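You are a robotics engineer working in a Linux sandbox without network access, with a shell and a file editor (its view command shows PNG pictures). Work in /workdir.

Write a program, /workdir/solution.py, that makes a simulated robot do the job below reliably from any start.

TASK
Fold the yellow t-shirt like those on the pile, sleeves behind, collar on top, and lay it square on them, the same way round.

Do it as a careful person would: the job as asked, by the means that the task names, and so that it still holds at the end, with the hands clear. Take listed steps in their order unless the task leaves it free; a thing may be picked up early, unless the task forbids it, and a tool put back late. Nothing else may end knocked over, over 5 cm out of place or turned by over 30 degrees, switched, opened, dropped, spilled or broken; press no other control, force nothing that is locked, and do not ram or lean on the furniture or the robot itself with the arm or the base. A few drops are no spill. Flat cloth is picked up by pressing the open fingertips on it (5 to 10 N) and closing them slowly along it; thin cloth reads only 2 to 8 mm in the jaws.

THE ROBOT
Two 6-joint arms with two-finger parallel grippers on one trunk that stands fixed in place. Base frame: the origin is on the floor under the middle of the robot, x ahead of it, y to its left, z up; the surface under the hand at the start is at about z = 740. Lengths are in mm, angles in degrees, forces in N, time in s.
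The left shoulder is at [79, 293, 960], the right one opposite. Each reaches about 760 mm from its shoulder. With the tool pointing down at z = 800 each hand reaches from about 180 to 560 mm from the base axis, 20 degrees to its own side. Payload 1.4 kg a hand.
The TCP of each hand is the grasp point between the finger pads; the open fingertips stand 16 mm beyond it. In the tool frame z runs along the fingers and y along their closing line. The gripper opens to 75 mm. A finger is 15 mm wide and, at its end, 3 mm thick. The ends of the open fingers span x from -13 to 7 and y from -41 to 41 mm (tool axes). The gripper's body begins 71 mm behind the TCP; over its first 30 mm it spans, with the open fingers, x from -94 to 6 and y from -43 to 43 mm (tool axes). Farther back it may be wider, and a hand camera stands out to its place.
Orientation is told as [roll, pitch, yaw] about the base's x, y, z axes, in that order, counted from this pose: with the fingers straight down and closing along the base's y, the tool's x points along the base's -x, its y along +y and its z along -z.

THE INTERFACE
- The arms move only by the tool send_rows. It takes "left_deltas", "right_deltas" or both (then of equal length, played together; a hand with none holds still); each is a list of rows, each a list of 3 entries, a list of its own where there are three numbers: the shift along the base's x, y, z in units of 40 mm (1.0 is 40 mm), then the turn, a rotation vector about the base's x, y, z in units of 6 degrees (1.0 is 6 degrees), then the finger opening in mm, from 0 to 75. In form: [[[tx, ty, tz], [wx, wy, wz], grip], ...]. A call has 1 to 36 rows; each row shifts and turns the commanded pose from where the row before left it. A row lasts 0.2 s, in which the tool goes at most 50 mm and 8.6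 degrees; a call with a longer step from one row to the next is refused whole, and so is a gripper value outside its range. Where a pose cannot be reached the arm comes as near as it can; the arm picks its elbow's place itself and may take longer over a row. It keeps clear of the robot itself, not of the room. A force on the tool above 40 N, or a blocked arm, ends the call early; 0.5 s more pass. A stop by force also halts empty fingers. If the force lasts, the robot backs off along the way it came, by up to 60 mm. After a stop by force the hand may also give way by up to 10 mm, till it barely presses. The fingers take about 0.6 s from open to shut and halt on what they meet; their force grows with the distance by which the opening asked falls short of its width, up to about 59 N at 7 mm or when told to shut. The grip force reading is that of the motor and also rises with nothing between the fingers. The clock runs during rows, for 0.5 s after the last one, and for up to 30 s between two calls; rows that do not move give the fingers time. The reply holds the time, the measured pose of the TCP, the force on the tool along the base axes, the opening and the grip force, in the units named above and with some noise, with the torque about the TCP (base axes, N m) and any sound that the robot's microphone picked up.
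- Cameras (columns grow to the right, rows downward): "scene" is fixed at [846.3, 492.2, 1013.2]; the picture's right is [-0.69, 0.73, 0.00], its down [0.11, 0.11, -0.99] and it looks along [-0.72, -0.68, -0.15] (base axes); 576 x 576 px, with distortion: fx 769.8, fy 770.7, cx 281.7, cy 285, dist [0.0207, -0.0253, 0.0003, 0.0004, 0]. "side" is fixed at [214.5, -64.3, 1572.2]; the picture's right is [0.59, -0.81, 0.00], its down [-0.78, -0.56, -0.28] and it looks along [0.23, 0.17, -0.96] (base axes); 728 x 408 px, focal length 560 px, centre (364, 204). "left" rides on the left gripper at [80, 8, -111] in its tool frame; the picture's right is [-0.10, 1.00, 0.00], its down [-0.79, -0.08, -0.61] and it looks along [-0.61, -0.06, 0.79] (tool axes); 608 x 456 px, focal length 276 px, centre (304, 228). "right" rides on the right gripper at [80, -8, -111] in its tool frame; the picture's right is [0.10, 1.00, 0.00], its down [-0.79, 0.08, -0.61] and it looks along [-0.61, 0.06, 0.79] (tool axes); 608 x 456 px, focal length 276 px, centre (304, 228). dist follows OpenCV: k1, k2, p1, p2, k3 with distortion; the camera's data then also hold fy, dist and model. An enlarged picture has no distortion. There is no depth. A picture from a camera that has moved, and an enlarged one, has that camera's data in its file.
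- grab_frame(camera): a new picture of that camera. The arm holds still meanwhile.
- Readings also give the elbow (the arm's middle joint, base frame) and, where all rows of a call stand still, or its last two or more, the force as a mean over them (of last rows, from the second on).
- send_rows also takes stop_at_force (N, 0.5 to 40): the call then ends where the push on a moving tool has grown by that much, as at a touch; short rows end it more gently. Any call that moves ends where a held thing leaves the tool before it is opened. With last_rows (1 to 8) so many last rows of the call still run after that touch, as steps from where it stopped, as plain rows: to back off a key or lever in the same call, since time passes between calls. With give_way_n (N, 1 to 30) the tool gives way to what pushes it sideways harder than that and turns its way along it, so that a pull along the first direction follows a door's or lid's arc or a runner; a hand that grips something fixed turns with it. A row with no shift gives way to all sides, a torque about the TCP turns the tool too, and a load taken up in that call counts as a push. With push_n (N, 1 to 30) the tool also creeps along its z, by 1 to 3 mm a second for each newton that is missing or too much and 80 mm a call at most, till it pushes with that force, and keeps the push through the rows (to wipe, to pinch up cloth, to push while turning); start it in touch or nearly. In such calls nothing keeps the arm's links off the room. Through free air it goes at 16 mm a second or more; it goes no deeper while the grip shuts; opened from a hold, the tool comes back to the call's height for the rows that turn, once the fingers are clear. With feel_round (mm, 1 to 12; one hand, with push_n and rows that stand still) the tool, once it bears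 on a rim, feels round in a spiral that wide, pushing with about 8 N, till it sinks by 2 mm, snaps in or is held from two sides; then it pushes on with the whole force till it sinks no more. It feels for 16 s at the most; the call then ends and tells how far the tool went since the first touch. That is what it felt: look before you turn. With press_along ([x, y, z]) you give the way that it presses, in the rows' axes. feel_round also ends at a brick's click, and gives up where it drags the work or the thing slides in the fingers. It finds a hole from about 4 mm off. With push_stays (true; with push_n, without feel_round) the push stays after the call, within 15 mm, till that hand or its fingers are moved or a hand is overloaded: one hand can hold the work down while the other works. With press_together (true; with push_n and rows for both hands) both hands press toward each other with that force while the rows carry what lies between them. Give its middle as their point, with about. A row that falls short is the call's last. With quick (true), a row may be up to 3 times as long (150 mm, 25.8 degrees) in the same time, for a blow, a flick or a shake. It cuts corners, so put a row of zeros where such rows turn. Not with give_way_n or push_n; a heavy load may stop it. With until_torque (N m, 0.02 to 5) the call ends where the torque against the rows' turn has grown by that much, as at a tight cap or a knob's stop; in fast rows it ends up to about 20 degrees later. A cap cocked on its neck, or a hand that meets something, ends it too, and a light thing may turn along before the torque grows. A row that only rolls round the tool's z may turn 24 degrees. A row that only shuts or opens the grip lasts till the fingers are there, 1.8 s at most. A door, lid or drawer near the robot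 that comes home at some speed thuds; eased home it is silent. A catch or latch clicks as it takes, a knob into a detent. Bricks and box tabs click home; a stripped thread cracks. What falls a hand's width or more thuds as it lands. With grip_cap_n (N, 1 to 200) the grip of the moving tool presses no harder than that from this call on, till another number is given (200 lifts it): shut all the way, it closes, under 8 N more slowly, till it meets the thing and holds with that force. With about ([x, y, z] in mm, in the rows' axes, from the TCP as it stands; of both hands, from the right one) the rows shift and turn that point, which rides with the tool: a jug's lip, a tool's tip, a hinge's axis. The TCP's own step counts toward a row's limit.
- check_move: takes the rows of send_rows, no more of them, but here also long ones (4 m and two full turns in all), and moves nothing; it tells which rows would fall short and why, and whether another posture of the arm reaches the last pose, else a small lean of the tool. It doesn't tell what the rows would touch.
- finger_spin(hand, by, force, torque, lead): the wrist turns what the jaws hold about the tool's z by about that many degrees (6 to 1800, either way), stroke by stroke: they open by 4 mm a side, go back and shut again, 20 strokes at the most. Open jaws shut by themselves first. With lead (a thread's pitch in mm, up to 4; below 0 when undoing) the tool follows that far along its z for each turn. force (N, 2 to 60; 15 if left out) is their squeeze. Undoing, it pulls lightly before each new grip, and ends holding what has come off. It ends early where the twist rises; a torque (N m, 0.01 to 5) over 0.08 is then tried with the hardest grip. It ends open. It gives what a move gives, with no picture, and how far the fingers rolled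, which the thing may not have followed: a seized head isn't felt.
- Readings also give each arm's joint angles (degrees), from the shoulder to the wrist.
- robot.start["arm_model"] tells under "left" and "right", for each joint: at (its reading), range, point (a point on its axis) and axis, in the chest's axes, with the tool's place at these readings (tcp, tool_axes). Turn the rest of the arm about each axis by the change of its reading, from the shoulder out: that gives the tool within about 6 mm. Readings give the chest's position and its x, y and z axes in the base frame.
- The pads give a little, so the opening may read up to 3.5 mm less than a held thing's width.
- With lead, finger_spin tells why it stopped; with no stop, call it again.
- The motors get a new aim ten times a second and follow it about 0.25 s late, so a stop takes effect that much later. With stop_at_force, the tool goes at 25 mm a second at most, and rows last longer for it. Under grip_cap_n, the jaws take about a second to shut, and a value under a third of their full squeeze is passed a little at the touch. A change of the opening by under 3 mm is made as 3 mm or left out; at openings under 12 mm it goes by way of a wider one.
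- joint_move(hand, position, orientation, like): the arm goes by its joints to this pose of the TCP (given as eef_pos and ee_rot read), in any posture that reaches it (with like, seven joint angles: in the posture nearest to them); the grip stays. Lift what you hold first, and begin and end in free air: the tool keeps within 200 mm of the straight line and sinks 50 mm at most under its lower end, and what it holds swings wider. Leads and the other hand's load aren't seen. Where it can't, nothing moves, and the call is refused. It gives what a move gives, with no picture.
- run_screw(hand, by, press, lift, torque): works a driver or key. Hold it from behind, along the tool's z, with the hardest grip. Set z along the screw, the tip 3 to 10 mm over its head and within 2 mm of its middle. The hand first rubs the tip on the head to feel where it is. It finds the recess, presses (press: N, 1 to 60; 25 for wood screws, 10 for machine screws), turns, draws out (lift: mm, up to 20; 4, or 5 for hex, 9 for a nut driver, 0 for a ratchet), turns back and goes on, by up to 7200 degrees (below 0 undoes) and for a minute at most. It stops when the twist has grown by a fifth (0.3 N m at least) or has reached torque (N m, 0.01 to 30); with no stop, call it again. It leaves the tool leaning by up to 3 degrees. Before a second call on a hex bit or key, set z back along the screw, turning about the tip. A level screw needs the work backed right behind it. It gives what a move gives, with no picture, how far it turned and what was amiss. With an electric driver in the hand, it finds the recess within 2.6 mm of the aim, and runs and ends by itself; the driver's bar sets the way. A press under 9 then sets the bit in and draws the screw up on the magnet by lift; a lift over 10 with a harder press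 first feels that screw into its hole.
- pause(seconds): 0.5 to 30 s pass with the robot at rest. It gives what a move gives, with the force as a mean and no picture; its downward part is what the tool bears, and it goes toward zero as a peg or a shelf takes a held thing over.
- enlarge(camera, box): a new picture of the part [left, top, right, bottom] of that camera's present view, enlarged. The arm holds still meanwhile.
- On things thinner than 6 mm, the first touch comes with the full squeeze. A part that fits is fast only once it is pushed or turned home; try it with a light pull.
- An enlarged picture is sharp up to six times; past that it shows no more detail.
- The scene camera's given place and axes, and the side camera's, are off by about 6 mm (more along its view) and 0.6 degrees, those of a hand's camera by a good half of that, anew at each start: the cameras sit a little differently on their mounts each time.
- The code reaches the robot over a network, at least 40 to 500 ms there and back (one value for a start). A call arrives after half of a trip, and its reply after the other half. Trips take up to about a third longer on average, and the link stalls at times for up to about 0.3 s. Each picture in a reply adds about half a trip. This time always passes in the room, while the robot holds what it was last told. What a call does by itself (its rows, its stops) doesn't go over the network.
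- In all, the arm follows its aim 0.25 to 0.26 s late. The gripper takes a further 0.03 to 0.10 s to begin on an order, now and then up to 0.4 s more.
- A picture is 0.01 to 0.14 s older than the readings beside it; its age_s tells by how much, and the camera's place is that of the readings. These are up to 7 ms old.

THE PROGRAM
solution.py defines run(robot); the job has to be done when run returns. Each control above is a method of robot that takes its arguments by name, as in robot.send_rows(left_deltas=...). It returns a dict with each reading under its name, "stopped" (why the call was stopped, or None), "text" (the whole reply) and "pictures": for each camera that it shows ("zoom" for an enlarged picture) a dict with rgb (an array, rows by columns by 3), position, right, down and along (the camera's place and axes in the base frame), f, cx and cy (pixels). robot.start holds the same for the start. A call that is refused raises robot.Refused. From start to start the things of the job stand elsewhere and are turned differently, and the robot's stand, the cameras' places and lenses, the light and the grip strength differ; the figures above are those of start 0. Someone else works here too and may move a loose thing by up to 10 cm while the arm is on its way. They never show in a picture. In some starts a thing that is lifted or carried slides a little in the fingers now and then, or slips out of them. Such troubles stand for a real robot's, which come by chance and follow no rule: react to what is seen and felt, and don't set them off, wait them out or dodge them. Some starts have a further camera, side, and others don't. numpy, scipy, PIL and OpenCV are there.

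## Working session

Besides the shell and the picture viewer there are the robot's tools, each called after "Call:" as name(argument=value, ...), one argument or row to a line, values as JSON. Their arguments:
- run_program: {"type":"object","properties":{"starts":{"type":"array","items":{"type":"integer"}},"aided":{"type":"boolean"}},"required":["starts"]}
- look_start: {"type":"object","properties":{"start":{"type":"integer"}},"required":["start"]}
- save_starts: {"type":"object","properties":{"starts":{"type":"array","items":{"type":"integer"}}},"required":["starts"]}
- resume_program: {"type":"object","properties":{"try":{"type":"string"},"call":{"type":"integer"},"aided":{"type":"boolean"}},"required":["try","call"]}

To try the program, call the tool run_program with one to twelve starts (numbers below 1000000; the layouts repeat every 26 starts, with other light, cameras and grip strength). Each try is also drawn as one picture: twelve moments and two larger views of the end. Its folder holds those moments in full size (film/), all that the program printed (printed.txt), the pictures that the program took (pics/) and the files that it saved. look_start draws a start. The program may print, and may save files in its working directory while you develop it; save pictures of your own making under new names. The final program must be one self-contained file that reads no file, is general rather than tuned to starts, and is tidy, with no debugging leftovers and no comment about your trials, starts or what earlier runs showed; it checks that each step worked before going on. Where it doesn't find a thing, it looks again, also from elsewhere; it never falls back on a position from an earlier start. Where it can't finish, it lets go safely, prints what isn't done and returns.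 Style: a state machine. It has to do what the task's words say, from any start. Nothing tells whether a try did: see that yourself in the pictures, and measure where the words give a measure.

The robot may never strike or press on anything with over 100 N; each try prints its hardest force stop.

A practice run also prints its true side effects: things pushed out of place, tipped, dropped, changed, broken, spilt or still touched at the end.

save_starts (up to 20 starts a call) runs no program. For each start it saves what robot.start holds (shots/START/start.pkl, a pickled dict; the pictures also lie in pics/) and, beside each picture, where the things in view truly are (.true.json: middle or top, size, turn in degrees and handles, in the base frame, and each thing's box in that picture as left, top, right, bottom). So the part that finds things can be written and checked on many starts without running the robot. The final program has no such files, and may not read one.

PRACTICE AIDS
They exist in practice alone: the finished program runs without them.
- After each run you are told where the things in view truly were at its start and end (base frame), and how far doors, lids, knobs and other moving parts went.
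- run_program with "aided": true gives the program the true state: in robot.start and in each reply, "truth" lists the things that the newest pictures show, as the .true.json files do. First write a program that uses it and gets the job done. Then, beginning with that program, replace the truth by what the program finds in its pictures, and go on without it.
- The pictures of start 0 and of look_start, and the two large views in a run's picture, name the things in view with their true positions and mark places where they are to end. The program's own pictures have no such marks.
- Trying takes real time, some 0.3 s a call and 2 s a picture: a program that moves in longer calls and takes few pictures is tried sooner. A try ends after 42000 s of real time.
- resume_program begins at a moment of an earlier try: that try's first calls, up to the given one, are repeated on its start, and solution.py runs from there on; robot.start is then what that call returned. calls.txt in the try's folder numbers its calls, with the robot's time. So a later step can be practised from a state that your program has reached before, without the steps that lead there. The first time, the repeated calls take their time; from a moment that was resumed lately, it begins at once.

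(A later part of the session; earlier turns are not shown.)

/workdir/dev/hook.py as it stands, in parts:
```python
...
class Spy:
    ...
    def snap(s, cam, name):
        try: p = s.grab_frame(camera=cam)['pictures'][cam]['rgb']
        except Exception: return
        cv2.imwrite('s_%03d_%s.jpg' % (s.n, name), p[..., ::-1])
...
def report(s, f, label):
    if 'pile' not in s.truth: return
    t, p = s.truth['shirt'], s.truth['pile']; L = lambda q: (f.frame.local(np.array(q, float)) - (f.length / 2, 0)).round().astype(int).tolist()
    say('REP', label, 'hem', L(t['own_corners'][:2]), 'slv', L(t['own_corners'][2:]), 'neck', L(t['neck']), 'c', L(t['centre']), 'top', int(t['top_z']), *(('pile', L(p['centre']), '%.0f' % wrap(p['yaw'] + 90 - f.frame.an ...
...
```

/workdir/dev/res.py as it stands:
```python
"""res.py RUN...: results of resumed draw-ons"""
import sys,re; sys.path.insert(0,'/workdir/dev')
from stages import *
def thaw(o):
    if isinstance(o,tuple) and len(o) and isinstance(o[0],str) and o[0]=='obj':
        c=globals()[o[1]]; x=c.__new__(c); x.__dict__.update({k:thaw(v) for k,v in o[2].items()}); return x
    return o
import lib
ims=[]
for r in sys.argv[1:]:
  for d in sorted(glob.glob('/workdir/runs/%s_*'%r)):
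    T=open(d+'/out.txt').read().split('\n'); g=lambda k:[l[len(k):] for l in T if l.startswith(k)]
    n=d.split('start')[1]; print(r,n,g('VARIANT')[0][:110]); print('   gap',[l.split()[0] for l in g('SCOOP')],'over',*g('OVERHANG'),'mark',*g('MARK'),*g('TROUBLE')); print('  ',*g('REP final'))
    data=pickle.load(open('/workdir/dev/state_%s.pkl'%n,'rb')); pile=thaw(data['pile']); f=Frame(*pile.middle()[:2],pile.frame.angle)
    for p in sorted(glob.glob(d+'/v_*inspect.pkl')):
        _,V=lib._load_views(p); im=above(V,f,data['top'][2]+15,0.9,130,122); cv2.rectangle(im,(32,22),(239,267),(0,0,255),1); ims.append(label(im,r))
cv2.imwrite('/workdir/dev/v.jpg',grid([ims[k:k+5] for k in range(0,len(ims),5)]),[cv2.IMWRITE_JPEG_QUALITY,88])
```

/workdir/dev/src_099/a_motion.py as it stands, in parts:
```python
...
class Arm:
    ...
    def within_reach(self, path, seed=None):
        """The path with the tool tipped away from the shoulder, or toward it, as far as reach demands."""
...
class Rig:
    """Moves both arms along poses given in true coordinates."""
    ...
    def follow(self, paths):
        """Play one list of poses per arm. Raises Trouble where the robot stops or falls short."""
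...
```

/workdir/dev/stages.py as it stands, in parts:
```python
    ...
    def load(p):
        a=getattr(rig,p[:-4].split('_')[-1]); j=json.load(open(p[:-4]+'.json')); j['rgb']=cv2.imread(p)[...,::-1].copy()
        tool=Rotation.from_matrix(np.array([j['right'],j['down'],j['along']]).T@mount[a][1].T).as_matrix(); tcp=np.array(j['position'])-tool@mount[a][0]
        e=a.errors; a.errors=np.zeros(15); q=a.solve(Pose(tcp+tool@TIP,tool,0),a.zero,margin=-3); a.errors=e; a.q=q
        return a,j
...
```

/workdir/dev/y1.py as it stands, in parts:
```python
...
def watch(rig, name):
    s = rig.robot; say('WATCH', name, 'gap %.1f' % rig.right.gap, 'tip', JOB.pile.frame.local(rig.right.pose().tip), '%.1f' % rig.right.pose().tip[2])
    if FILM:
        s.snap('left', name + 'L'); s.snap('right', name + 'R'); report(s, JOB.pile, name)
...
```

```bash
cd /workdir; ls runs | tail -4; rm -f dev/v.jpg; python3 dev/res.py $(ls runs | tail -4 | cut -c1-3)
```

```text
102_start3102
103_start3102
104_start3102
105_start3102
102 3102  pass
   gap ['7.0'] over  [1.0 -4.5 0.0 4.0] mark  [-0.1 -11.2 36.1]
    hem [[82, 32], [77, -26]] slv [[3, 35], [15, -50]] neck [95, -9] c [-10, 4] top 841 pile [6, 6] 1
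103 3102  SPEED[0]=36
   gap ['7.6'] over  [-5.0 -2.2 0.0 8.0] mark  [4.3 -14.4 36.1]
    hem [[79, 28], [82, -35]] slv [[7, 32], [15, -57]] neck [98, -21] c [-5, 5] top 843 pile [6, 6] 1
104 3102  ONTO_PILE=((201,25,40),(131,38,40),(93,50,35),(54,62,30),(25,55,24),(1,38,20),(-12,22,18))
   gap ['7.9'] over  [-5.0 -1.3 8.0 2.0] mark  [2.9 -6.2 35.5]
    hem [[83, 21], [80, -25]] slv [[10, 33], [13, -48]] neck [96, -12] c [-5, 10] top 841 pile [7, -9] 2
105 3102  UNDER=(12,)*4
   gap ['4.6'] over mark  lay_on Trouble('the jaws do not hold all layers of the shirt')
  
```

View /workdir/dev/v.jpg

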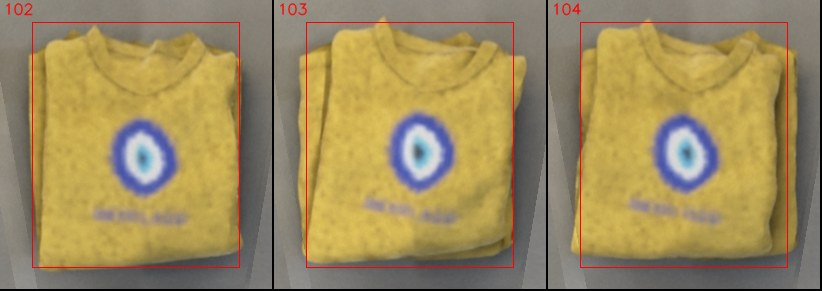

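```bash
cd /workdir; cat > dev/extra.py <<'EOF'
_carry = Rig.carry
def stepped(rig, paths):
    if rig.robot.state == 'lay_on' and rig.right.goal.grip == 0 and paths[rig.right][0].grip == 0 and len(paths[rig.right]) > 15:
        path = rig.right.within_reach(paths[rig.right]); n = len(path); cuts = [0] + [int(t * n) for t in (.3, .45, .55, .65, .75, .87, 1)]
        for a, b in zip(cuts, cuts[1:]): rig.follow({rig.right: path[a:b]}); watch(rig, 'c%d' % b); rig.robot.snap('right', 'c%dR' % b); report(rig.robot, JOB.pile, 'c%d' % b)
    else: _carry(rig, paths)
EOF
cat > dev/queue.txt <<'EOF'
SPEED[0]=9
ONTO_PILE=((201,25,40),(131,38,40),(93,50,35),(54,62,30),(25,55,24),(1,38,20),(-12,22,18)); Rig.carry=stepped
ONTO_PILE=((201,25,38),(131,48,32),(93,72,26),(54,92,20),(25,72,18),(1,46,17),(-14,22,18))
EOF
```

```text
(no output)
```

Call:
resume_program(
  try="099_start3102",
  call=237,
  aided=true,
)

```text
start 3102: the program ran to its end; ended at 319 s after 40 calls; force stops 0; side effects: none; picture: runs/106_start3102/film.png
truly, at the start (base frame, mm): yellow t-shirt middle [476.0, 73.0, 742.0], its own corners (two of the hem, then the upper outer ends) [[313.0, -161.0, 742.0], [202.0, 153.0, 742.0], [500.0, 349.0, 743.0], [668.0, -126.0, 743.0]], the middle of its top edge [667.0, 141.0, 742.0], 100% lying open; folded yellow t-shirt middle [367.0, -401.0, 792.0], turned -103.0 degrees; folded yellow t-shirt middle [368.0, -414.0, 771.0], turned -102.0 degrees; folded yellow t-shirt middle [374.0, -408.0, 750.0], turned -105.0 degrees
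truly, at the end (base frame, mm): yellow t-shirt middle [355.0, -405.0, 816.0], its own corners (two of the hem, then the upper outer ends) [[452.0, -407.0, 812.0], [426.0, -464.0, 815.0], [376.0, -381.0, 811.0], [362.0, -464.0, 830.0]], the middle of its top edge [452.0, -445.0, 804.0], 26% lying open; folded yellow t-shirt middle [367.0, -401.0, 792.0], turned -103.0 degrees; folded yellow t-shirt middle [368.0, -414.0, 771.0], turned -102.0 degrees; folded yellow t-shirt middle [374.0, -408.0, 750.0], turned -105.0 degrees
```

Call:
resume_program(
  try="099_start3102",
  call=237,
  aided=true,
)

```text
start 3102: the program ran to its end; ended at 318 s after 51 calls; force stops 0; side effects: none; picture: runs/107_start3102/film.png
truly, at the start (base frame, mm): yellow t-shirt middle [476.0, 73.0, 742.0], its own corners (two of the hem, then the upper outer ends) [[313.0, -161.0, 742.0], [202.0, 153.0, 742.0], [500.0, 349.0, 743.0], [668.0, -126.0, 743.0]], the middle of its top edge [667.0, 141.0, 742.0], 100% lying open; folded yellow t-shirt middle [367.0, -401.0, 792.0], turned -103.0 degrees; folded yellow t-shirt middle [368.0, -414.0, 771.0], turned -102.0 degrees; folded yellow t-shirt middle [374.0, -408.0, 750.0], turned -105.0 degrees
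truly, at the end (base frame, mm): yellow t-shirt middle [363.0, -394.0, 817.0], its own corners (two of the hem, then the upper outer ends) [[443.0, -397.0, 811.0], [436.0, -449.0, 816.0], [384.0, -373.0, 811.0], [366.0, -455.0, 830.0]], the middle of its top edge [455.0, -438.0, 805.0], 25% lying open; folded yellow t-shirt middle [363.0, -418.0, 792.0], turned -102.0 degrees; folded yellow t-shirt middle [368.0, -414.0, 771.0], turned -102.0 degrees; folded yellow t-shirt middle [374.0, -408.0, 750.0], turned -105.0 degrees
```

Call:
resume_program(
  try="099_start3102",
  call=237,
  aided=true,
)

```text
start 3102: the program ran to its end; ended at 314 s after 39 calls; force stops 0; side effects: none; picture: runs/108_start3102/film.png
truly, at the start (base frame, mm): yellow t-shirt middle [476.0, 73.0, 742.0], its own corners (two of the hem, then the upper outer ends) [[313.0, -161.0, 742.0], [202.0, 153.0, 742.0], [500.0, 349.0, 743.0], [668.0, -126.0, 743.0]], the middle of its top edge [667.0, 141.0, 742.0], 100% lying open; folded yellow t-shirt middle [367.0, -401.0, 792.0], turned -103.0 degrees; folded yellow t-shirt middle [368.0, -414.0, 771.0], turned -102.0 degrees; folded yellow t-shirt middle [374.0, -408.0, 750.0], turned -105.0 degrees
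truly, at the end (base frame, mm): yellow t-shirt middle [356.0, -397.0, 817.0], its own corners (two of the hem, then the upper outer ends) [[444.0, -401.0, 812.0], [433.0, -448.0, 813.0], [375.0, -375.0, 811.0], [364.0, -457.0, 831.0]], the middle of its top edge [450.0, -440.0, 805.0], 26% lying open; folded yellow t-shirt middle [367.0, -401.0, 792.0], turned -103.0 degrees; folded yellow t-shirt middle [368.0, -414.0, 771.0], turned -102.0 degrees; folded yellow t-shirt middle [374.0, -408.0, 750.0], turned -105.0 degrees
```

```bash
cd /workdir; rm -f dev/v.jpg; python3 dev/res.py $(ls runs | tail -3 | cut -c1-3); grep -E "^(REP|WATCH)" runs/107_*/out.txt
```

```text
106 3102  SPEED[0]=9
   gap ['8.2'] over  [-1.0 -0.7 2.0 0.0] mark  [4.9 -13.8 33.0]
    hem [[90, 21], [78, -40]] slv [[10, 28], [16, -56]] neck [99, -16] c [-5, 0] top 838 pile [6, 6] 1
107 3102  ONTO_PILE=((201,25,40),(131,38,40),(93,50,35),(54,62,30),(25,55,24),(1,38,20),(-12,22,18)); Rig.carry=stepped
   gap ['8.4'] over  [-5.0 1.8 8.0 6.0] mark  [8.6 -3.4 34.6]
    hem [[79, 29], [85, -24]] slv [[16, 38], [18, -46]] neck [100, -8] c [0, 12] top 841 pile [6, -11] 2
108 3102  ONTO_PILE=((201,25,38),(131,48,32),(93,72,26),(54,92,20),(25,72,18),(1,46,17),(-14,22,18))
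   gap ['8.5'] over  [-3.0 -1.6 0.0 6.0] mark  [4.5 -8.6 35.7]
    hem [[81, 25], [81, -23]] slv [[8, 34], [17, -49]] neck [96, -11] c [-6, 8] top 841 pile [6, 6] 1
REP shut hem [[71, 363], [78, 330]] slv [[-4, 377], [18, 305]] neck [96, 357] c [-12, 349] top 776 pile [6, 6] 1
WATCH shut gap 8.4 tip [105.0 308.8] 751.1
WATCH c7 gap 8.3 tip [106.4 185.6] 819.0
REP c7 hem [[74, 209], [79, 186]] slv [[8, 232], [16, 184]] neck [94, 196] c [-4, 215] top 850 pile [6, 6] 1
WATCH c11 gap 8.3 tip [109.9 137.3] 829.7
REP c11 hem [[76, 147], [82, 133]] slv [[15, 179], [19, 136]] neck [92, 139] c [1, 165] top 861 pile [6, 6] 1
WATCH c14 gap 8.3 tip [109.8 94.3] 839.0
REP c14 hem [[74, 112], [84, 103]] slv [[16, 136], [21, 94]] neck [101, 107] c [1, 125] top 871 pile [6, 6] 1
WATCH c16 gap 8.2 tip [109.9 68.1] 846.6
REP c16 hem [[73, 113], [86, 85]] slv [[18, 113], [20, 68]] neck [104, 89] c [1, 103] top 878 pile [6, 6] 1
WATCH c19 gap 8.2 tip [109.9 30.9] 858.1
REP c19 hem [[71, 90], [84, 44]] slv [[17, 88], [21, 30]] neck [98, 51] c [2, 70] top 891 pile [7, -9] 1
WATCH c22 gap 8.2 tip [110.1 -8.6] 855.5
REP c22 hem [[74, 56], [84, 6]] slv [[16, 61], [21, -8]] neck [96, 17] c [2, 40] top 889 pile [6, -11] 2
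WATCH c26 gap 8.0 tip [106.9 -45.5] 822.1
REP c26 hem [[79, 29], [84, -22]] slv [[16, 37], [20, -44]] neck [99, -8] c [0, 12] top 858 pile [6, -11] 2
REP final hem [[79, 29], [85, -24]] slv [[16, 38], [18, -46]] neck [100, -8] c [0, 12] top 841 pile [6, -11] 2
```

View /workdir/dev/v.jpg

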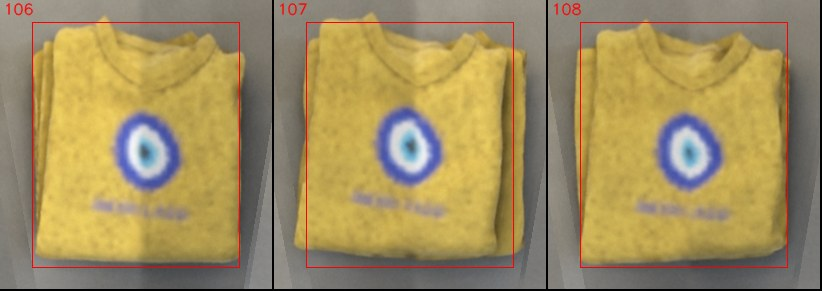

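```bash
cd /workdir; cat > dev/grow.py <<'EOF'
import sys,re,glob,numpy as np
for r in sys.argv[1:]:
  A=[]
  for d in sorted(glob.glob('/workdir/runs/%s_*'%r)):
    R={}; gaps=[]
    for l in open(d+'/out.txt'):
        if l.startswith('REP'): R.setdefault(l.split()[1],[]).append(np.array(re.findall(r'-?\d+',l),float))
        if l.startswith('SCOOP'): gaps.append(float(l.split()[1]))
    if 'final' not in R: continue
    a,b,c=R['package'][0],R['package'][-1],R['final'][-1]
    A.append([int(d.split('start')[1]),gaps[-1]*10,*[x[1]-x[3] for x in (a,b,c)],*[x[5]-x[7] for x in (a,b,c)],a[12]-740,b[12]-740,c[12]-802,*(c[10:12]-c[13:15]),*c[13:15]])
  fmt='%s gap %3.0f hem %3.0f %3.0f %3.0f | slv %3.0f %3.0f %3.0f | top %2.0f %2.0f %2.0f | c-pile %3.0f %3.0f | pile %3.0f %3.0f'
  for a in A: print(fmt%tuple(a))
  print(fmt%('mean',*np.mean(A,0)[1:]))
EOF
python3 dev/grow.py 059 080
```

```text
2970 gap  82 hem  64  72  84 | slv  -9  -9 -16 | top 39 39 37 | c-pile -17   5 | pile   4   6
2971 gap  76 hem  39  41  55 | slv  92  92  92 | top 34 34 34 | c-pile  -7  -6 | pile   4   7
2973 gap  80 hem  52  55  72 | slv  87  95  89 | top 36 34 38 | c-pile -19   0 | pile  -9  -8
2975 gap  70 hem  41  41  48 | slv  73  74  79 | top 35 34 36 | c-pile -15  -3 | pile  -6  -1
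2978 gap  76 hem  78  78  85 | slv  71  71  70 | top 34 33 32 | c-pile -15   1 | pile  10   9
2980 gap  59 hem  63  59  67 | slv  90  75  84 | top 35 43 40 | c-pile -19   5 | pile -10  -2
2981 gap  82 hem 110 112 135 | slv  74  75  61 | top 36 41 36 | c-pile -17  -1 | pile  -4  -4
2983 gap  84 hem  47  41  61 | slv -77 -73 -94 | top 42 43 44 | c-pile -18  -7 | pile -11  -2
2984 gap  72 hem  62  64  70 | slv  72  74  75 | top 37 37 36 | c-pile -13  -1 | pile -12   0
2985 gap  74 hem  56  51  65 | slv  44  39  36 | top 42 43 40 | c-pile -22  11 | pile  -9   2
2986 gap  81 hem  78  81  90 | slv  51  52  44 | top 58 50 46 | c-pile -14  -3 | pile   4  22
2987 gap  74 hem  61  64  76 | slv  25  22  13 | top 38 35 41 | c-pile -17   6 | pile  -1  10
mean gap  76 hem  63  63  76 | slv  49  49  44 | top 39 39 38 | c-pile -16   1 | pile  -3   3
3050 gap  65 hem  33  32  47 | slv  76  76  83 | top 41 39 41 | c-pile  -6  -5 | pile   6   5
3051 gap  74 hem  45  47  55 | slv  70  71  77 | top 35 35 39 | c-pile  -8   3 | pile -11  -9
3052 gap  73 hem  45  43  57 | slv  64  66  65 | top 35 32 33 | c-pile -11  -5 | pile  -8   2
3053 gap  66 hem  14  13  35 | slv  82  79  80 | top 50 33 36 | c-pile -15  -7 | pile  -4   0
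3054 gap  66 hem  29  27  48 | slv  28  26  23 | top 36 38 40 | c-pile -13  -6 | pile   1  15
3055 gap  66 hem  27  26  30 | slv  93  93  96 | top 36 35 43 | c-pile -10  -3 | pile   3   1
3056 gap  72 hem  37  39  52 | slv  59  60  57 | top 46 47 44 | c-pile -18  -3 | pile  12   9
3057 gap  77 hem  28  28  51 | slv  15  18  15 | top 33 33 34 | c-pile  -6 -15 | pile   7   7
3058 gap  87 hem  23  21  25 | slv 128 130 130 | top 30 29 42 | c-pile -11   1 | pile -11  -3
3059 gap  74 hem  31  29  31 | slv  24  24  21 | top 35 36 33 | c-pile -12  -7 | pile  -4  -3
3060 gap  71 hem  38  39  49 | slv  92  94  96 | top 43 41 33 | c-pile -15  -8 | pile   5   3
3061 gap  75 hem  33  35  68 | slv  25  25  35 | top 33 33 38 | c-pile -13   3 | pile -14   1
mean gap  72 hem  32  32  46 | slv  63  64  65 | top 38 36 38 | c-pile -12  -4 | pile  -2   2
```

```bash
cd /workdir; diff -r src dev/src_099 && echo src-is-099; sed -i 's/^ONTO_PILE = .*/ONTO_PILE = ((201, 25, 38), (131, 48, 32), (93, 72, 26), (54, 94, 20), (25, 74, 18), (1, 47, 17), (-16, 22, 18))/' src/c_skills.py; grep -n "^ONTO_PILE" src/c_skills.py; echo "" > dev/empty.py; dev/build.sh dev/empty.py; tail -5 solution.py
```

```text
src-is-099
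88:ONTO_PILE = ((201, 25, 38), (131, 48, 32), (93, 72, 26), (54, 94, 20), (25, 74, 18), (1, 47, 17), (-16, 22, 18))
        job.visits[data['state']] -= 1; job.find_shirt = getattr(job, data['state'])
    try: (job or Job(spy)).run()
    except Halt: pass
    except Exception as e: say(traceback.format_exc()); print('CRASH', repr(e)[:150])
```

Call:
run_program(
  starts=[3105,3108,3111,3112,3113,3114,3115,3116,3127,3130,3132,3133],
  aided=true,
)

```text
start 3105: the program ran to its end; ended at 353 s after 280 calls; force stops 0; side effects: none; picture: runs/109_start3105/film.png
truly, at the start (base frame, mm): yellow t-shirt middle [465.0, 112.0, 742.0], its own corners (two of the hem, then the upper outer ends) [[192.0, 28.0, 742.0], [298.0, 344.0, 742.0], [654.0, 315.0, 743.0], [493.0, -164.0, 743.0]], the middle of its top edge [657.0, 47.0, 742.0], 100% lying open; folded yellow t-shirt middle [383.0, -370.0, 792.0], turned -81.0 degrees; folded yellow t-shirt middle [390.0, -371.0, 771.0], turned -79.0 degrees; folded yellow t-shirt middle [394.0, -364.0, 750.0], turned -82.0 degrees
truly, at the end (base frame, mm): yellow t-shirt middle [375.0, -373.0, 814.0], its own corners (two of the hem, then the upper outer ends) [[454.0, -336.0, 812.0], [456.0, -382.0, 812.0], [383.0, -334.0, 811.0], [408.0, -416.0, 816.0]], the middle of its top edge [490.0, -360.0, 804.0], 28% lying open; folded yellow t-shirt middle [384.0, -370.0, 792.0], turned -81.0 degrees; folded yellow t-shirt middle [390.0, -371.0, 771.0], turned -79.0 degrees; folded yellow t-shirt middle [394.0, -364.0, 750.0], turned -82.0 degrees
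The shirt lies folded on the pile.

start 3108: the program ran to its end; ended at 354 s after 302 calls; force stops 0; side effects: none; picture: runs/109_start3108/film.png
truly, at the start (base frame, mm): yellow t-shirt middle [513.0, 156.0, 742.0], its own corners (two of the hem, then the upper outer ends) [[299.0, -33.0, 742.0], [266.0, 298.0, 742.0], [602.0, 418.0, 743.0], [652.0, -84.0, 743.0]], the middle of its top edge [715.0, 176.0, 742.0], 100% lying open; folded yellow t-shirt middle [519.0, -360.0, 792.0], turned -97.0 degrees; folded yellow t-shirt middle [522.0, -372.0, 771.0], turned -95.0 degrees; folded yellow t-shirt middle [528.0, -368.0, 750.0], turned -98.0 degrees
truly, at the end (base frame, mm): yellow t-shirt middle [505.0, -365.0, 816.0], its own corners (two of the hem, then the upper outer ends) [[580.0, -378.0, 811.0], [569.0, -425.0, 814.0], [521.0, -402.0, 807.0], [528.0, -409.0, 823.0]], the middle of its top edge [617.0, -382.0, 804.0], 27% lying open; folded yellow t-shirt middle [519.0, -361.0, 792.0], turned -97.0 degrees; folded yellow t-shirt middle [522.0, -372.0, 771.0], turned -95.0 degrees; folded yellow t-shirt middle [528.0, -368.0, 750.0], turned -98.0 degrees
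The shirt lies folded on the pile.

start 3111: the program ran to its end; ended at 410 s after 303 calls; force stops 0; side effects: none; picture: runs/109_start3111/film.png
truly, at the start (base frame, mm): yellow t-shirt middle [503.0, 83.0, 742.0], its own corners (two of the hem, then the upper outer ends) [[287.0, -103.0, 742.0], [258.0, 229.0, 742.0], [596.0, 344.0, 743.0], [639.0, -159.0, 743.0]], the middle of its top edge [705.0, 100.0, 742.0], 100% lying open; folded yellow t-shirt middle [433.0, -355.0, 792.0], turned -112.0 degrees; folded yellow t-shirt middle [432.0, -362.0, 771.0], turned -111.0 degrees; folded yellow t-shirt middle [439.0, -357.0, 750.0], turned -114.0 degrees
truly, at the end (base frame, mm): yellow t-shirt middle [425.0, -346.0, 816.0], its own corners (two of the hem, then the upper outer ends) [[498.0, -360.0, 812.0], [478.0, -395.0, 817.0], [468.0, -326.0, 811.0], [429.0, -412.0, 822.0]], the middle of its top edge [527.0, -409.0, 804.0], 28% lying open; folded yellow t-shirt middle [432.0, -356.0, 792.0], turned -112.0 degrees; folded yellow t-shirt middle [432.0, -362.0, 771.0], turned -111.0 degrees; folded yellow t-shirt middle [439.0, -357.0, 750.0], turned -114.0 degrees
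The shirt lies folded on the pile.

start 3112: the program ran to its end; ended at 400 s after 302 calls; force stops 0; side effects: none; picture: runs/109_start3112/film.png
truly, at the start (base frame, mm): yellow t-shirt middle [536.0, 106.0, 742.0], its own corners (two of the hem, then the upper outer ends) [[315.0, -74.0, 742.0], [295.0, 258.0, 742.0], [636.0, 364.0, 743.0], [666.0, -139.0, 743.0]], the middle of its top edge [738.0, 118.0, 742.0], 100% lying open; folded yellow t-shirt middle [435.0, -304.0, 792.0], turned -106.0 degrees; folded yellow t-shirt middle [435.0, -315.0, 771.0], turned -105.0 degrees; folded yellow t-shirt middle [442.0, -309.0, 750.0], turned -108.0 degrees
truly, at the end (base frame, mm): yellow t-shirt middle [420.0, -304.0, 816.0], its own corners (two of the hem, then the upper outer ends) [[509.0, -336.0, 812.0], [501.0, -335.0, 820.0], [449.0, -244.0, 815.0], [438.0, -359.0, 819.0]], the middle of its top edge [526.0, -330.0, 809.0], 25% lying open; folded yellow t-shirt middle [435.0, -304.0, 792.0], turned -106.0 degrees; folded yellow t-shirt middle [435.0, -315.0, 771.0], turned -105.0 degrees; folded yellow t-shirt middle [442.0, -309.0, 750.0], turned -108.0 degrees
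The shirt lies folded on the pile.

start 3113: the program ran to its end; ended at 321 s after 273 calls; force stops 0; side effects: none; picture: runs/109_start3113/film.png
truly, at the start (base frame, mm): yellow t-shirt middle [496.0, -42.0, 742.0], its own corners (two of the hem, then the upper outer ends) [[243.0, -173.0, 742.0], [291.0, 156.0, 742.0], [646.0, 191.0, 743.0], [573.0, -308.0, 743.0]], the middle of its top edge [697.0, -71.0, 742.0], 100% lying open; folded yellow t-shirt middle [491.0, -580.0, 792.0], turned -74.0 degrees; folded yellow t-shirt middle [497.0, -584.0, 771.0], turned -73.0 degrees; folded yellow t-shirt middle [501.0, -575.0, 750.0], turned -76.0 degrees
truly, at the end (base frame, mm): yellow t-shirt middle [480.0, -591.0, 816.0], its own corners (two of the hem, then the upper outer ends) [[559.0, -538.0, 814.0], [549.0, -576.0, 817.0], [501.0, -618.0, 811.0], [527.0, -636.0, 823.0]], the middle of its top edge [575.0, -564.0, 804.0], 25% lying open; folded yellow t-shirt middle [491.0, -580.0, 792.0], turned -74.0 degrees; folded yellow t-shirt middle [497.0, -584.0, 771.0], turned -73.0 degrees; folded yellow t-shirt middle [501.0, -575.0, 750.0], turned -76.0 degrees
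The shirt lies folded on the pile.

start 3114: the program ran to its end; ended at 356 s after 301 calls; force stops 0; side effects: none; picture: runs/109_start3114/film.png
truly, at the start (base frame, mm): yellow t-shirt middle [455.0, 21.0, 742.0], its own corners (two of the hem, then the upper outer ends) [[230.0, -153.0, 742.0], [218.0, 179.0, 742.0], [561.0, 277.0, 743.0], [579.0, -227.0, 743.0]], the middle of its top edge [658.0, 28.0, 742.0], 100% lying open; folded yellow t-shirt middle [406.0, -447.0, 792.0], turned -90.0 degrees; folded yellow t-shirt middle [412.0, -454.0, 771.0], turned -89.0 degrees; folded yellow t-shirt middle [415.0, -450.0, 750.0], turned -92.0 degrees
truly, at the end (base frame, mm): yellow t-shirt middle [392.0, -447.0, 816.0], its own corners (two of the hem, then the upper outer ends) [[460.0, -425.0, 812.0], [457.0, -490.0, 818.0], [392.0, -384.0, 813.0], [427.0, -504.0, 821.0]], the middle of its top edge [507.0, -457.0, 804.0], 26% lying open; folded yellow t-shirt middle [406.0, -448.0, 792.0], turned -90.0 degrees; folded yellow t-shirt middle [412.0, -454.0, 771.0], turned -89.0 degrees; folded yellow t-shirt middle [415.0, -450.0, 750.0], turned -92.0 degrees
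Trouble in fold_collar: left hand out of reach, approached as far as the arm can: row 9 (row 9: the arm would meet the robot's body; short by 7.0 mm and 1.0 degrees)
The shirt lies folded on the pile.

start 3115: the program ran to its end; ended at 393 s after 301 calls; force stops 0; side effects: none; picture: runs/109_start3115/film.png
truly, at the start (base frame, mm): yellow t-shirt middle [533.0, -136.0, 742.0], its own corners (two of the hem, then the upper outer ends) [[299.0, -299.0, 742.0], [305.0, 34.0, 742.0], [651.0, 114.0, 742.0], [644.0, -390.0, 743.0]], the middle of its top edge [736.0, -140.0, 742.0], 100% lying open; folded yellow t-shirt middle [405.0, -557.0, 792.0], turned -96.0 degrees; folded yellow t-shirt middle [408.0, -568.0, 771.0], turned -95.0 degrees; folded yellow t-shirt middle [414.0, -564.0, 750.0], turned -98.0 degrees
truly, at the end (base frame, mm): yellow t-shirt middle [389.0, -549.0, 816.0], its own corners (two of the hem, then the upper outer ends) [[466.0, -544.0, 816.0], [457.0, -593.0, 821.0], [403.0, -504.0, 812.0], [399.0, -575.0, 818.0]], the middle of its top edge [502.0, -566.0, 804.0], 27% lying open; folded yellow t-shirt middle [404.0, -560.0, 792.0], turned -94.0 degrees; folded yellow t-shirt middle [408.0, -568.0, 771.0], turned -95.0 degrees; folded yellow t-shirt middle [414.0, -564.0, 750.0], turned -98.0 degrees
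The shirt lies folded on the pile.

start 3116: the program ran to its end; ended at 488 s after 340 calls; force stops 0; side effects: none; picture: runs/109_start3116/film.png
truly, at the start (base frame, mm): yellow t-shirt middle [418.0, 43.0, 742.0], its own corners (two of the hem, then the upper outer ends) [[196.0, -136.0, 742.0], [178.0, 197.0, 742.0], [519.0, 302.0, 743.0], [547.0, -202.0, 743.0]], the middle of its top edge [621.0, 55.0, 742.0], 100% lying open; folded yellow t-shirt middle [481.0, -471.0, 792.0], turned -107.0 degrees; folded yellow t-shirt middle [482.0, -482.0, 771.0], turned -106.0 degrees
truly, at the end (base frame, mm): yellow t-shirt middle [464.0, -474.0, 817.0], its own corners (two of the hem, then the upper outer ends) [[576.0, -479.0, 812.0], [551.0, -530.0, 819.0], [408.0, -495.0, 814.0], [465.0, -521.0, 826.0]], the middle of its top edge [563.0, -516.0, 823.0], 26% lying open; folded yellow t-shirt middle [481.0, -471.0, 792.0], turned -107.0 degrees; folded yellow t-shirt middle [482.0, -482.0, 771.0], turned -106.0 degrees; folded yellow t-shirt middle [488.0, -475.0, 750.0], turned -108.0 degrees
The shirt lies folded on the pile.

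start 3127: the program ran to its end; ended at 411 s after 380 calls; force stops 0; side effects: none; picture: runs/109_start3127/film.png
truly, at the start (base frame, mm): yellow t-shirt middle [489.0, -36.0, 742.0], its own corners (two of the hem, then the upper outer ends) [[241.0, -177.0, 742.0], [276.0, 154.0, 742.0], [630.0, 203.0, 743.0], [577.0, -299.0, 743.0]], the middle of its top edge [691.0, -57.0, 742.0], 100% lying open; folded yellow t-shirt middle [344.0, -413.0, 792.0], turned -75.0 degrees; folded yellow t-shirt middle [351.0, -417.0, 771.0], turned -74.0 degrees; folded yellow t-shirt middle [355.0, -407.0, 750.0], turned -77.0 degrees
truly, at the end (base frame, mm): yellow t-shirt middle [331.0, -422.0, 816.0], its own corners (two of the hem, then the upper outer ends) [[399.0, -395.0, 812.0], [397.0, -432.0, 812.0], [335.0, -409.0, 812.0], [356.0, -462.0, 825.0]], the middle of its top edge [432.0, -383.0, 804.0], 27% lying open; folded yellow t-shirt middle [344.0, -413.0, 792.0], turned -75.0 degrees; folded yellow t-shirt middle [351.0, -417.0, 771.0], turned -74.0 degrees; folded yellow t-shirt middle [355.0, -407.0, 750.0], turned -77.0 degrees
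Trouble in lay_on: the jaws do not hold all layers of the shirt
The shirt lies folded on the pile.

start 3130: the program ran to its end; ended at 358 s after 275 calls; force stops 0; side effects: none; picture: runs/109_start3130/film.png
truly, at the start (base frame, mm): yellow t-shirt middle [490.0, 60.0, 742.0], its own corners (two of the hem, then the upper outer ends) [[323.0, -171.0, 742.0], [218.0, 145.0, 742.0], [519.0, 336.0, 743.0], [678.0, -143.0, 743.0]], the middle of its top edge [682.0, 124.0, 742.0], 100% lying open; folded yellow t-shirt middle [399.0, -400.0, 792.0], turned -95.0 degrees; folded yellow t-shirt middle [402.0, -410.0, 771.0], turned -94.0 degrees; folded yellow t-shirt middle [407.0, -407.0, 750.0], turned -97.0 degrees
truly, at the end (base frame, mm): yellow t-shirt middle [388.0, -393.0, 816.0], its own corners (two of the hem, then the upper outer ends) [[476.0, -385.0, 812.0], [472.0, -420.0, 814.0], [406.0, -372.0, 811.0], [378.0, -412.0, 815.0]], the middle of its top edge [500.0, -406.0, 804.0], 27% lying open; folded yellow t-shirt middle [398.0, -402.0, 792.0], turned -95.0 degrees; folded yellow t-shirt middle [402.0, -410.0, 771.0], turned -94.0 degrees; folded yellow t-shirt middle [407.0, -407.0, 750.0], turned -97.0 degrees
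The shirt lies folded on the pile.

start 3132: the program ran to its end; ended at 394 s after 280 calls; force stops 0; side effects: none; picture: runs/109_start3132/film.png
truly, at the start (base frame, mm): yellow t-shirt middle [498.0, -28.0, 742.0], its own corners (two of the hem, then the upper outer ends) [[225.0, -112.0, 742.0], [331.0, 203.0, 742.0], [687.0, 175.0, 743.0], [527.0, -304.0, 743.0]], the middle of its top edge [690.0, -92.0, 742.0], 100% lying open; folded yellow t-shirt middle [357.0, -497.0, 792.0], turned -101.0 degrees; folded yellow t-shirt middle [358.0, -511.0, 771.0], turned -100.0 degrees; folded yellow t-shirt middle [365.0, -505.0, 750.0], turned -102.0 degrees
truly, at the end (base frame, mm): yellow t-shirt middle [343.0, -506.0, 815.0], its own corners (two of the hem, then the upper outer ends) [[432.0, -504.0, 815.0], [418.0, -535.0, 817.0], [351.0, -461.0, 811.0], [348.0, -554.0, 818.0]], the middle of its top edge [460.0, -522.0, 804.0], 27% lying open; folded yellow t-shirt middle [357.0, -497.0, 792.0], turned -101.0 degrees; folded yellow t-shirt middle [358.0, -511.0, 771.0], turned -100.0 degrees; folded yellow t-shirt middle [365.0, -505.0, 750.0], turned -102.0 degrees
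The shirt lies folded on the pile.

start 3133: the program ran to its end; ended at 335 s after 276 calls; force stops 0; side effects: none; picture: runs/109_start3133/film.png
truly, at the start (base frame, mm): yellow t-shirt middle [487.0, 62.0, 742.0], its own corners (two of the hem, then the upper outer ends) [[233.0, -67.0, 742.0], [284.0, 262.0, 742.0], [640.0, 294.0, 743.0], [561.0, -205.0, 743.0]], the middle of its top edge [687.0, 31.0, 742.0], 100% lying open; folded yellow t-shirt middle [371.0, -384.0, 792.0], turned -90.0 degrees; folded yellow t-shirt middle [377.0, -390.0, 771.0], turned -88.0 degrees; folded yellow t-shirt middle [380.0, -386.0, 750.0], turned -91.0 degrees
truly, at the end (base frame, mm): yellow t-shirt middle [359.0, -388.0, 816.0], its own corners (two of the hem, then the upper outer ends) [[445.0, -372.0, 813.0], [441.0, -401.0, 819.0], [366.0, -356.0, 812.0], [382.0, -413.0, 815.0]], the middle of its top edge [470.0, -380.0, 804.0], 27% lying open; folded yellow t-shirt middle [371.0, -384.0, 792.0], turned -90.0 degrees; folded yellow t-shirt middle [377.0, -390.0, 771.0], turned -88.0 degrees; folded yellow t-shirt middle [380.0, -386.0, 750.0], turned -91.0 degrees
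The shirt lies folded on the pile.
```

Call:
save_starts(
  starts=[3105,3108,3111,3112,3113,3114,3115,3116,3127,3130,3132,3133],
)

```text
shots/3105: start.pkl, pics/000_scene.true.json, pics/000_right.true.json, pics/000_left.true.json, pics/000_side.true.json
shots/3108: start.pkl, pics/000_scene.true.json, pics/000_right.true.json, pics/000_left.true.json, pics/000_side.true.json
shots/3111: start.pkl, pics/000_scene.true.json, pics/000_right.true.json, pics/000_left.true.json, pics/000_side.true.json
shots/3112: start.pkl, pics/000_scene.true.json, pics/000_right.true.json, pics/000_left.true.json, pics/000_side.true.json
shots/3113: start.pkl, pics/000_scene.true.json, pics/000_right.true.json, pics/000_left.true.json, pics/000_side.true.json
shots/3114: start.pkl, pics/000_scene.true.json, pics/000_right.true.json, pics/000_left.true.json, pics/000_side.true.json
shots/3115: start.pkl, pics/000_scene.true.json, pics/000_right.true.json, pics/000_left.true.json, pics/000_side.true.json
shots/3116: start.pkl, pics/000_scene.true.json, pics/000_right.true.json, pics/000_left.true.json, pics/000_side.true.json
shots/3127: start.pkl, pics/000_scene.true.json, pics/000_right.true.json, pics/000_left.true.json, pics/000_side.true.json
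shots/3130: start.pkl, pics/000_scene.true.json, pics/000_right.true.json, pics/000_left.true.json, pics/000_side.true.json
shots/3132: start.pkl, pics/000_scene.true.json, pics/000_right.true.json, pics/000_left.true.json, pics/000_side.true.json
shots/3133: start.pkl, pics/000_scene.true.json, pics/000_right.true.json, pics/000_left.true.json, pics/000_side.true.json
```

```bash
cd /workdir; python3 dev/grow.py 109; rm -f dev/v.jpg; python3 dev/final3.py 109; grep -h SCOOP runs/109_start3127/out.txt; grep -B12 -A3 TROUBLE runs/109_start3114/out.txt | grep -v TRUTH | cut -c1-260
```

```text
3105 gap  61 hem  35  33  46 | slv  80  79  86 | top 34 36 35 | c-pile -10  -1 | pile  -7  -2
3108 gap  76 hem  27  29  48 | slv  11   9   6 | top 41 40 39 | c-pile -13  -6 | pile  10   8
3111 gap  69 hem  22  20  40 | slv  85  86  94 | top 44 43 41 | c-pile -10   7 | pile  -5  -5
3112 gap  83 hem  -5  -6   1 | slv 106 112 114 | top 41 41 41 | c-pile -14  -4 | pile   4   3
3113 gap  81 hem  12  13  33 | slv  23  22  25 | top 38 37 35 | c-pile -14  -7 | pile -12  -1
3114 gap  67 hem  47  48  65 | slv 111 111 121 | top 38 41 39 | c-pile -14   1 | pile -12  -2
3115 gap  81 hem  30  31  49 | slv  76  78  71 | top 43 44 42 | c-pile -16   9 | pile  -8  -1
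3116 gap  75 hem  55  55  56 | slv   1   4   6 | top 40 38 38 | c-pile -15  -9 | pile   3  22
3127 gap  68 hem  31  34  36 | slv  76  56  57 | top 38 44 41 | c-pile -15  -6 | pile   3   7
3130 gap  71 hem  28  24  35 | slv  41  34  42 | top 37 34 38 | c-pile -10   8 | pile -10   2
3132 gap  84 hem  24  25  33 | slv  88  86  92 | top 40 42 36 | c-pile -12 -11 | pile   2  15
3133 gap  77 hem  23  24  29 | slv  53  53  57 | top 42 44 40 | c-pile -12  -4 | pile   5   2
mean gap  74 hem  27  28  39 | slv  63  61  64 | top 40 40 39 | c-pile -13  -2 | pile  -2   4
3105 before 181 | R98 L94 N107 F117 | end 193x224
3108 before 187 | R94 L96 N111 F107 | end 189x218
3111 before 186 | R94 L108 N107 F121 | end 201x228
3112 before 180 | R94 L96 N111 F107 | end 189x218
3113 before 170 | R94 L96 N115 F109 | end 191x224
3114 before 168 | R90 L98 N111 F127 | end 189x238
3115 before 189 | R92 L108 N115 F117 | end 201x232
3116 before 185 | R96 L94 N107 F103 | end 191x210
3127 before 186 | R102 L98 N111 F115 | end 200x226
3130 before 179 | R92 L100 N109 F115 | end 193x224
3132 before 181 | R102 L92 N109 F115 | end 193x224
3133 before 183 | R96 L96 N111 F111 | end 192x222
mean before 181 | R95 L98 N110 F114 | end 194x224 (pile R93 L92 N110 F109, 186x219)
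sd   before 6 | R4 L5 N3 F6 | end 4x7
SCOOP 4.6 [317.4 -113.5 749.5]
SCOOP 6.8 [312.0 -94.4 746.4]
  #180 send_ t=201.6 l [555.4 49.9 859.2] [-0.2 -46.4 -57.8] g2.6 F[-4.9 1.2 -0.7] r [546.3 -70.5 842.0] [2.6 -38.5 48.1] g2.2 F[-3.8 -1.3 -0.3]  
COLLAR 27 8 209 20
  #182 send_ t=204.9 l [356.9 51.7 841.0] [6.0 -35.9 -80.0] g2.6 F[2.8 -1.4 -1.5] r [356.2 -62.7 830.7] [-4.2 -29.9 71.0] g2.2 F[1.5 1.8 -1.5]  
  #183 pause t=206.1  
LOWER 204.75
COLLAR 27 8 209 49
  #186 check left hand would fall short: row 30, 31 (row 30: the arm would meet the other arm; short by 4.0 mm and 0.0 degrees; another posture of the arm reaches the last pose) right hand would fall short: row 31 (row 31: the arm would meet the robot's body; 
COLLAR 31 8 209 49
  #187 check left hand would fall short: row 29, 30, 31, 32, 33, 34 (row 29: the arm would meet the robot's body; short by 3.0 mm and 0.0 degrees; another posture of the arm reaches the last pose) right hand would fall short: row 30, 31, 32, 33, 34 (row 30: th
COLLAR 31 4 209 49
  #189 send_ t=208.9 l [251.3 51.9 787.0] [3.8 -35.7 -85.3] g2.6 F[2.6 -2.0 -1.8] r [255.7 -57.4 778.4] [-2.3 -30.8 76.3] g2.2 F[2.7 3.2 -0.8]  
  #191 send_ t=211.6 l [212.4 51.9 788.6] [3.7 -35.0 -85.1] g24.3 F[1.2 -1.4 -1.9] r [219.4 -58.6 787.3] [-3.1 -29.9 76.4] g24.3 F[1.9 1.9 0.2]  ["row 9 (row 9: the arm would meet the robot's body; short by 7.0 mm and 1.0 degrees)"]
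TROUBLE fold_collar Trouble("left hand out of reach, approached as far as the arm can: row 9 (row 9: the arm would meet the robot's body; short by 7.0 mm and 1.0 degrees)")
['fold_collar', 'follow', 'follow']
  #192 send_ t=213.6 l [216.6 47.7 906.5] [4.8 -36.3 -85.6] g30.4 F[0.7 -0.8 -1.3]  
  #193 send_ t=215.5 r [216.8 -63.4 892.1] [-3.0 -29.0 76.2] g30.4 F[0.8 0.3 -2.1]  
```

View /workdir/dev/v.jpg

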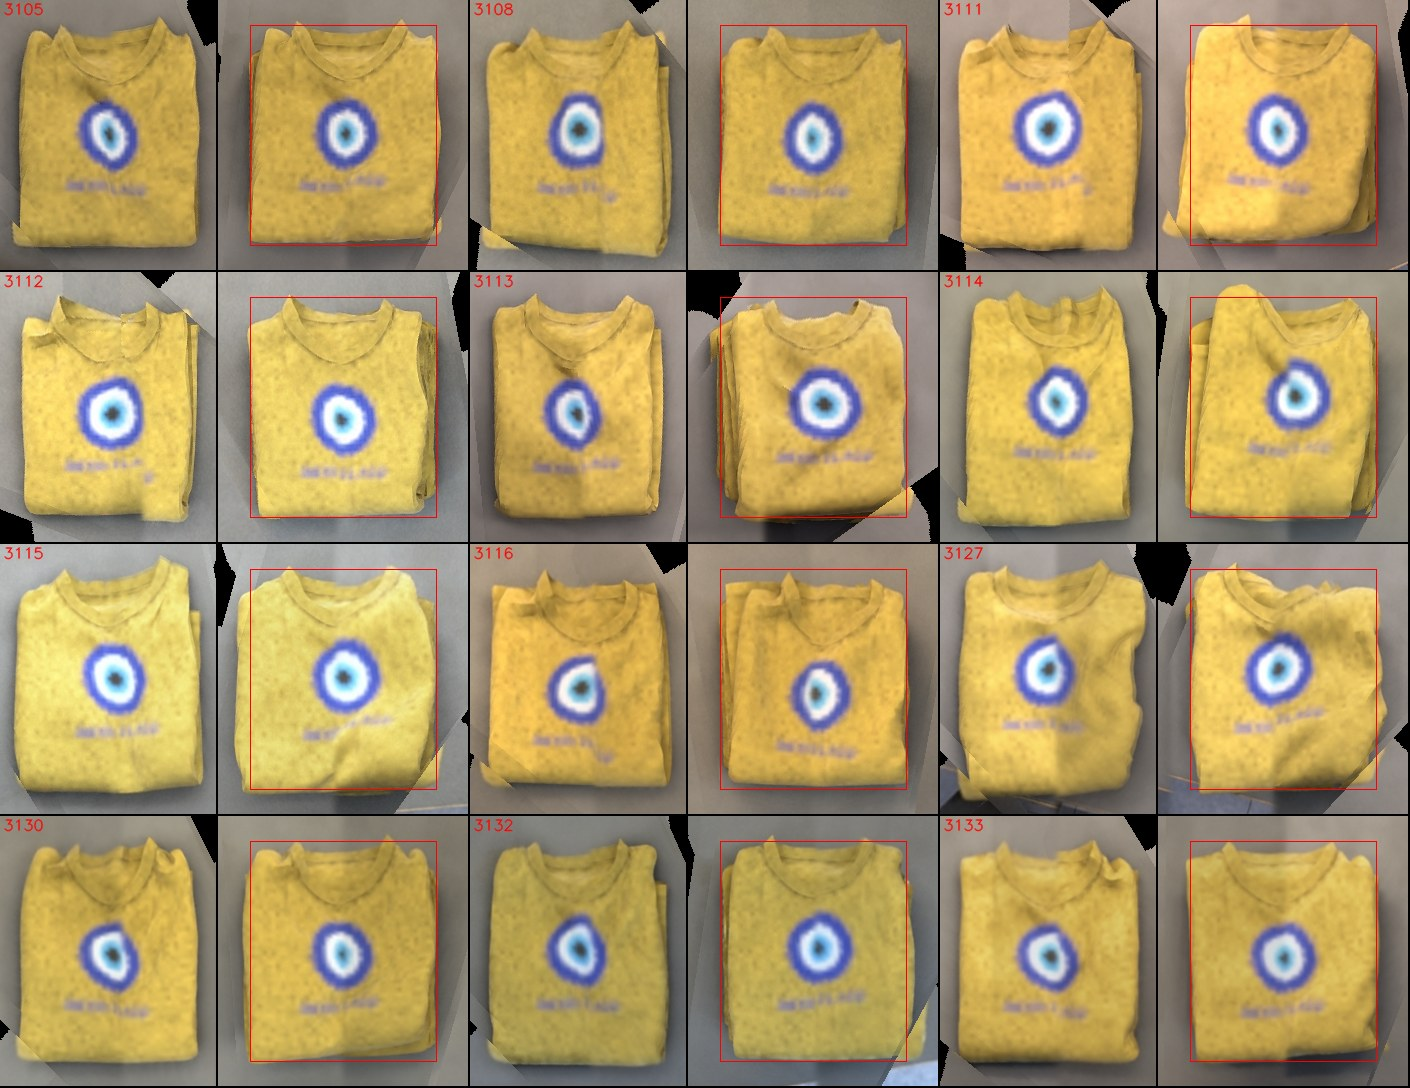

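```bash
cd /workdir; cat > dev/mkstate2.py <<'EOF'
import sys,glob,pickle
for spec in sys.argv[1:]:
    p=sorted(glob.glob('/workdir/runs/%s_start%s/st_*_lay_on.pkl'%(spec[:3],spec[4:])))[0]; d=pickle.load(open(p,'rb')); print(p)
    pickle.dump(dict(cal={k:(a['errors'],a['tones']) for k,a in d['arms'].items()},**{k:d['job'][k] for k in ('pile','top','package')}),open('/workdir/dev/state_%s.pkl'%spec[4:],'wb'))
EOF
python3 dev/mkstate2.py 109_3127 109_3115 109_3114 109_3116 109_3111
grep -E "^(STRIP|REP|PACKAGE|COLLAR|LOWER)" runs/109_start3127/out.txt | cut -c1-230; sed -n '/STATE lay_on/,/TROUBLE/p' runs/109_start3127/out.txt | grep -E "send_|SCOOP" | head -18 | cut -c1-120
```

```text
/workdir/runs/109_start3127/st_275_lay_on.pkl
/workdir/runs/109_start3115/st_266_lay_on.pkl
/workdir/runs/109_start3114/st_266_lay_on.pkl
/workdir/runs/109_start3116/st_303_lay_on.pkl
/workdir/runs/109_start3111/st_269_lay_on.pkl
STRIP [482.4 -12.7] 0.4 L 445 W 144 neck 0 like 2.6 [[-65, -67, -69, -73, -73, -73, -73, -71, -73], [71, 71, 69, 67, 69, 71, 75, 75, 77]]
STRIP [484.8 -10.9] 0.3 L 444 W 154 neck 0 like 2.1 [[-69, -73, -75, -77, -79, -77, -77, -77, -77], [71, 73, 73, 75, 75, 77, 79, 79, 79]]
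COLLAR 27 8 222 20
LOWER 202.0
COLLAR 27 8 222 20
COLLAR 27 8 213 20
LOWER 210.0
COLLAR 27 8 213 42
PACKAGE [278.9 -4.6] -177.5 L 235 W 183 neck 0 like 0.1
REP package hem [[42, 0], [39, -31]] slv [[-13, 27], [-9, -49]] neck [106, 11] c [-20, -2] top 778
PACKAGE [302.9 -61.6] 25.8 L 238 W 182 neck 0 like 1.8
REP package hem [[50, -1], [44, -35]] slv [[-6, 25], [-4, -51]] neck [110, 9] c [-15, -4] top 779
PACKAGE [306.3 -62.1] 14.8 L 236 W 182 neck 0 like 1.8
REP package hem [[49, 0], [42, -34]] slv [[-6, 26], [-5, -50]] neck [109, 10] c [-15, -3] top 778
PACKAGE [304.8 -59.6] 15.4 L 234 W 174 neck 0 like 2.0
REP package hem [[52, 1], [46, -33]] slv [[-5, 9], [-1, -47]] neck [108, 0] c [-15, -6] top 784
REP final hem [[61, 10], [49, -26]] slv [[-5, 13], [2, -44]] neck [96, 12] c [-12, 1] top 843 pile [3, 7] -0
  #277 send_ t=293.6 r [331.3 -178.9 845.1] [57.3 2.4 13.2] g0.0 F[0.0 -0.8 0.6]  
  #280 send_ t=295.7 r [329.5 -177.7 799.6] [58.1 2.8 13.3] g50.2 F[-1.0 -0.9 0.2]  
  #281 send_ t=296.6 r [332.0 -177.8 798.3] [57.9 1.9 13.3] g50.2 F[1.7 -1.2 -1.1]  
  #282 send_ t=297.6 r [333.0 -176.9 798.3] [58.1 1.4 13.2] g50.2 F[2.3 -2.5 -1.2]  
  #283 send_ t=300.0 r [335.9 -176.9 774.8] [57.9 0.9 13.2] g50.2 F[-1.7 -0.1 1.5]  
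  #284 send_ t=300.7 r [335.8 -177.1 774.6] [57.9 0.9 13.2] g50.2 F[-0.2 0.1 2.0]  
  #285 send_ t=301.5 r [335.9 -176.8 775.2] [57.9 1.0 13.0] g50.2 F[4.3 -2.7 0.7]  
  #286 send_ t=302.7 r [333.2 -169.0 775.6] [57.7 1.3 12.8] g50.2 F[3.4 -4.4 0.1]  
  #287 send_ t=303.6 r [330.9 -159.9 775.7] [57.5 1.3 12.8] g50.2 F[3.3 -4.3 0.3]  
  #288 send_ t=305.0 r [327.9 -143.7 775.8] [57.5 1.2 12.6] g50.2 F[2.3 -2.7 -0.5]  
  #289 send_ t=305.8 r [326.8 -140.9 776.1] [57.7 1.2 12.8] g50.2 F[2.9 -3.4 0.9]  
  #290 send_ t=307.9 r [318.9 -126.8 764.2] [58.1 1.9 12.9] g4.6 F[0.8 -2.4 1.9]  
SCOOP 4.6 [317.4 -113.5 749.5]
  #291 send_ t=309.9 r [315.4 -135.5 815.4] [49.3 2.0 13.0] g4.6 F[2.3 -0.3 -2.0]  
  #292 send_ t=311.5 r [321.7 -126.7 767.9] [57.2 1.7 13.5] g4.6 F[-2.3 0.3 3.2]  
  #293 send_ t=312.6 r [317.1 -119.0 776.8] [58.1 1.5 13.3] g29.9 F[2.6 -1.7 -1.8]  
  #294 send_ t=314.3 r [331.7 -159.7 796.9] [58.8 0.9 12.9] g29.9 F[-2.5 0.6 1.3]  
  #348 send_ t=367.6 r [326.4 -160.7 843.5] [57.2 1.5 14.2] g0.0 F[0.2 -0.8 1.6]  
```

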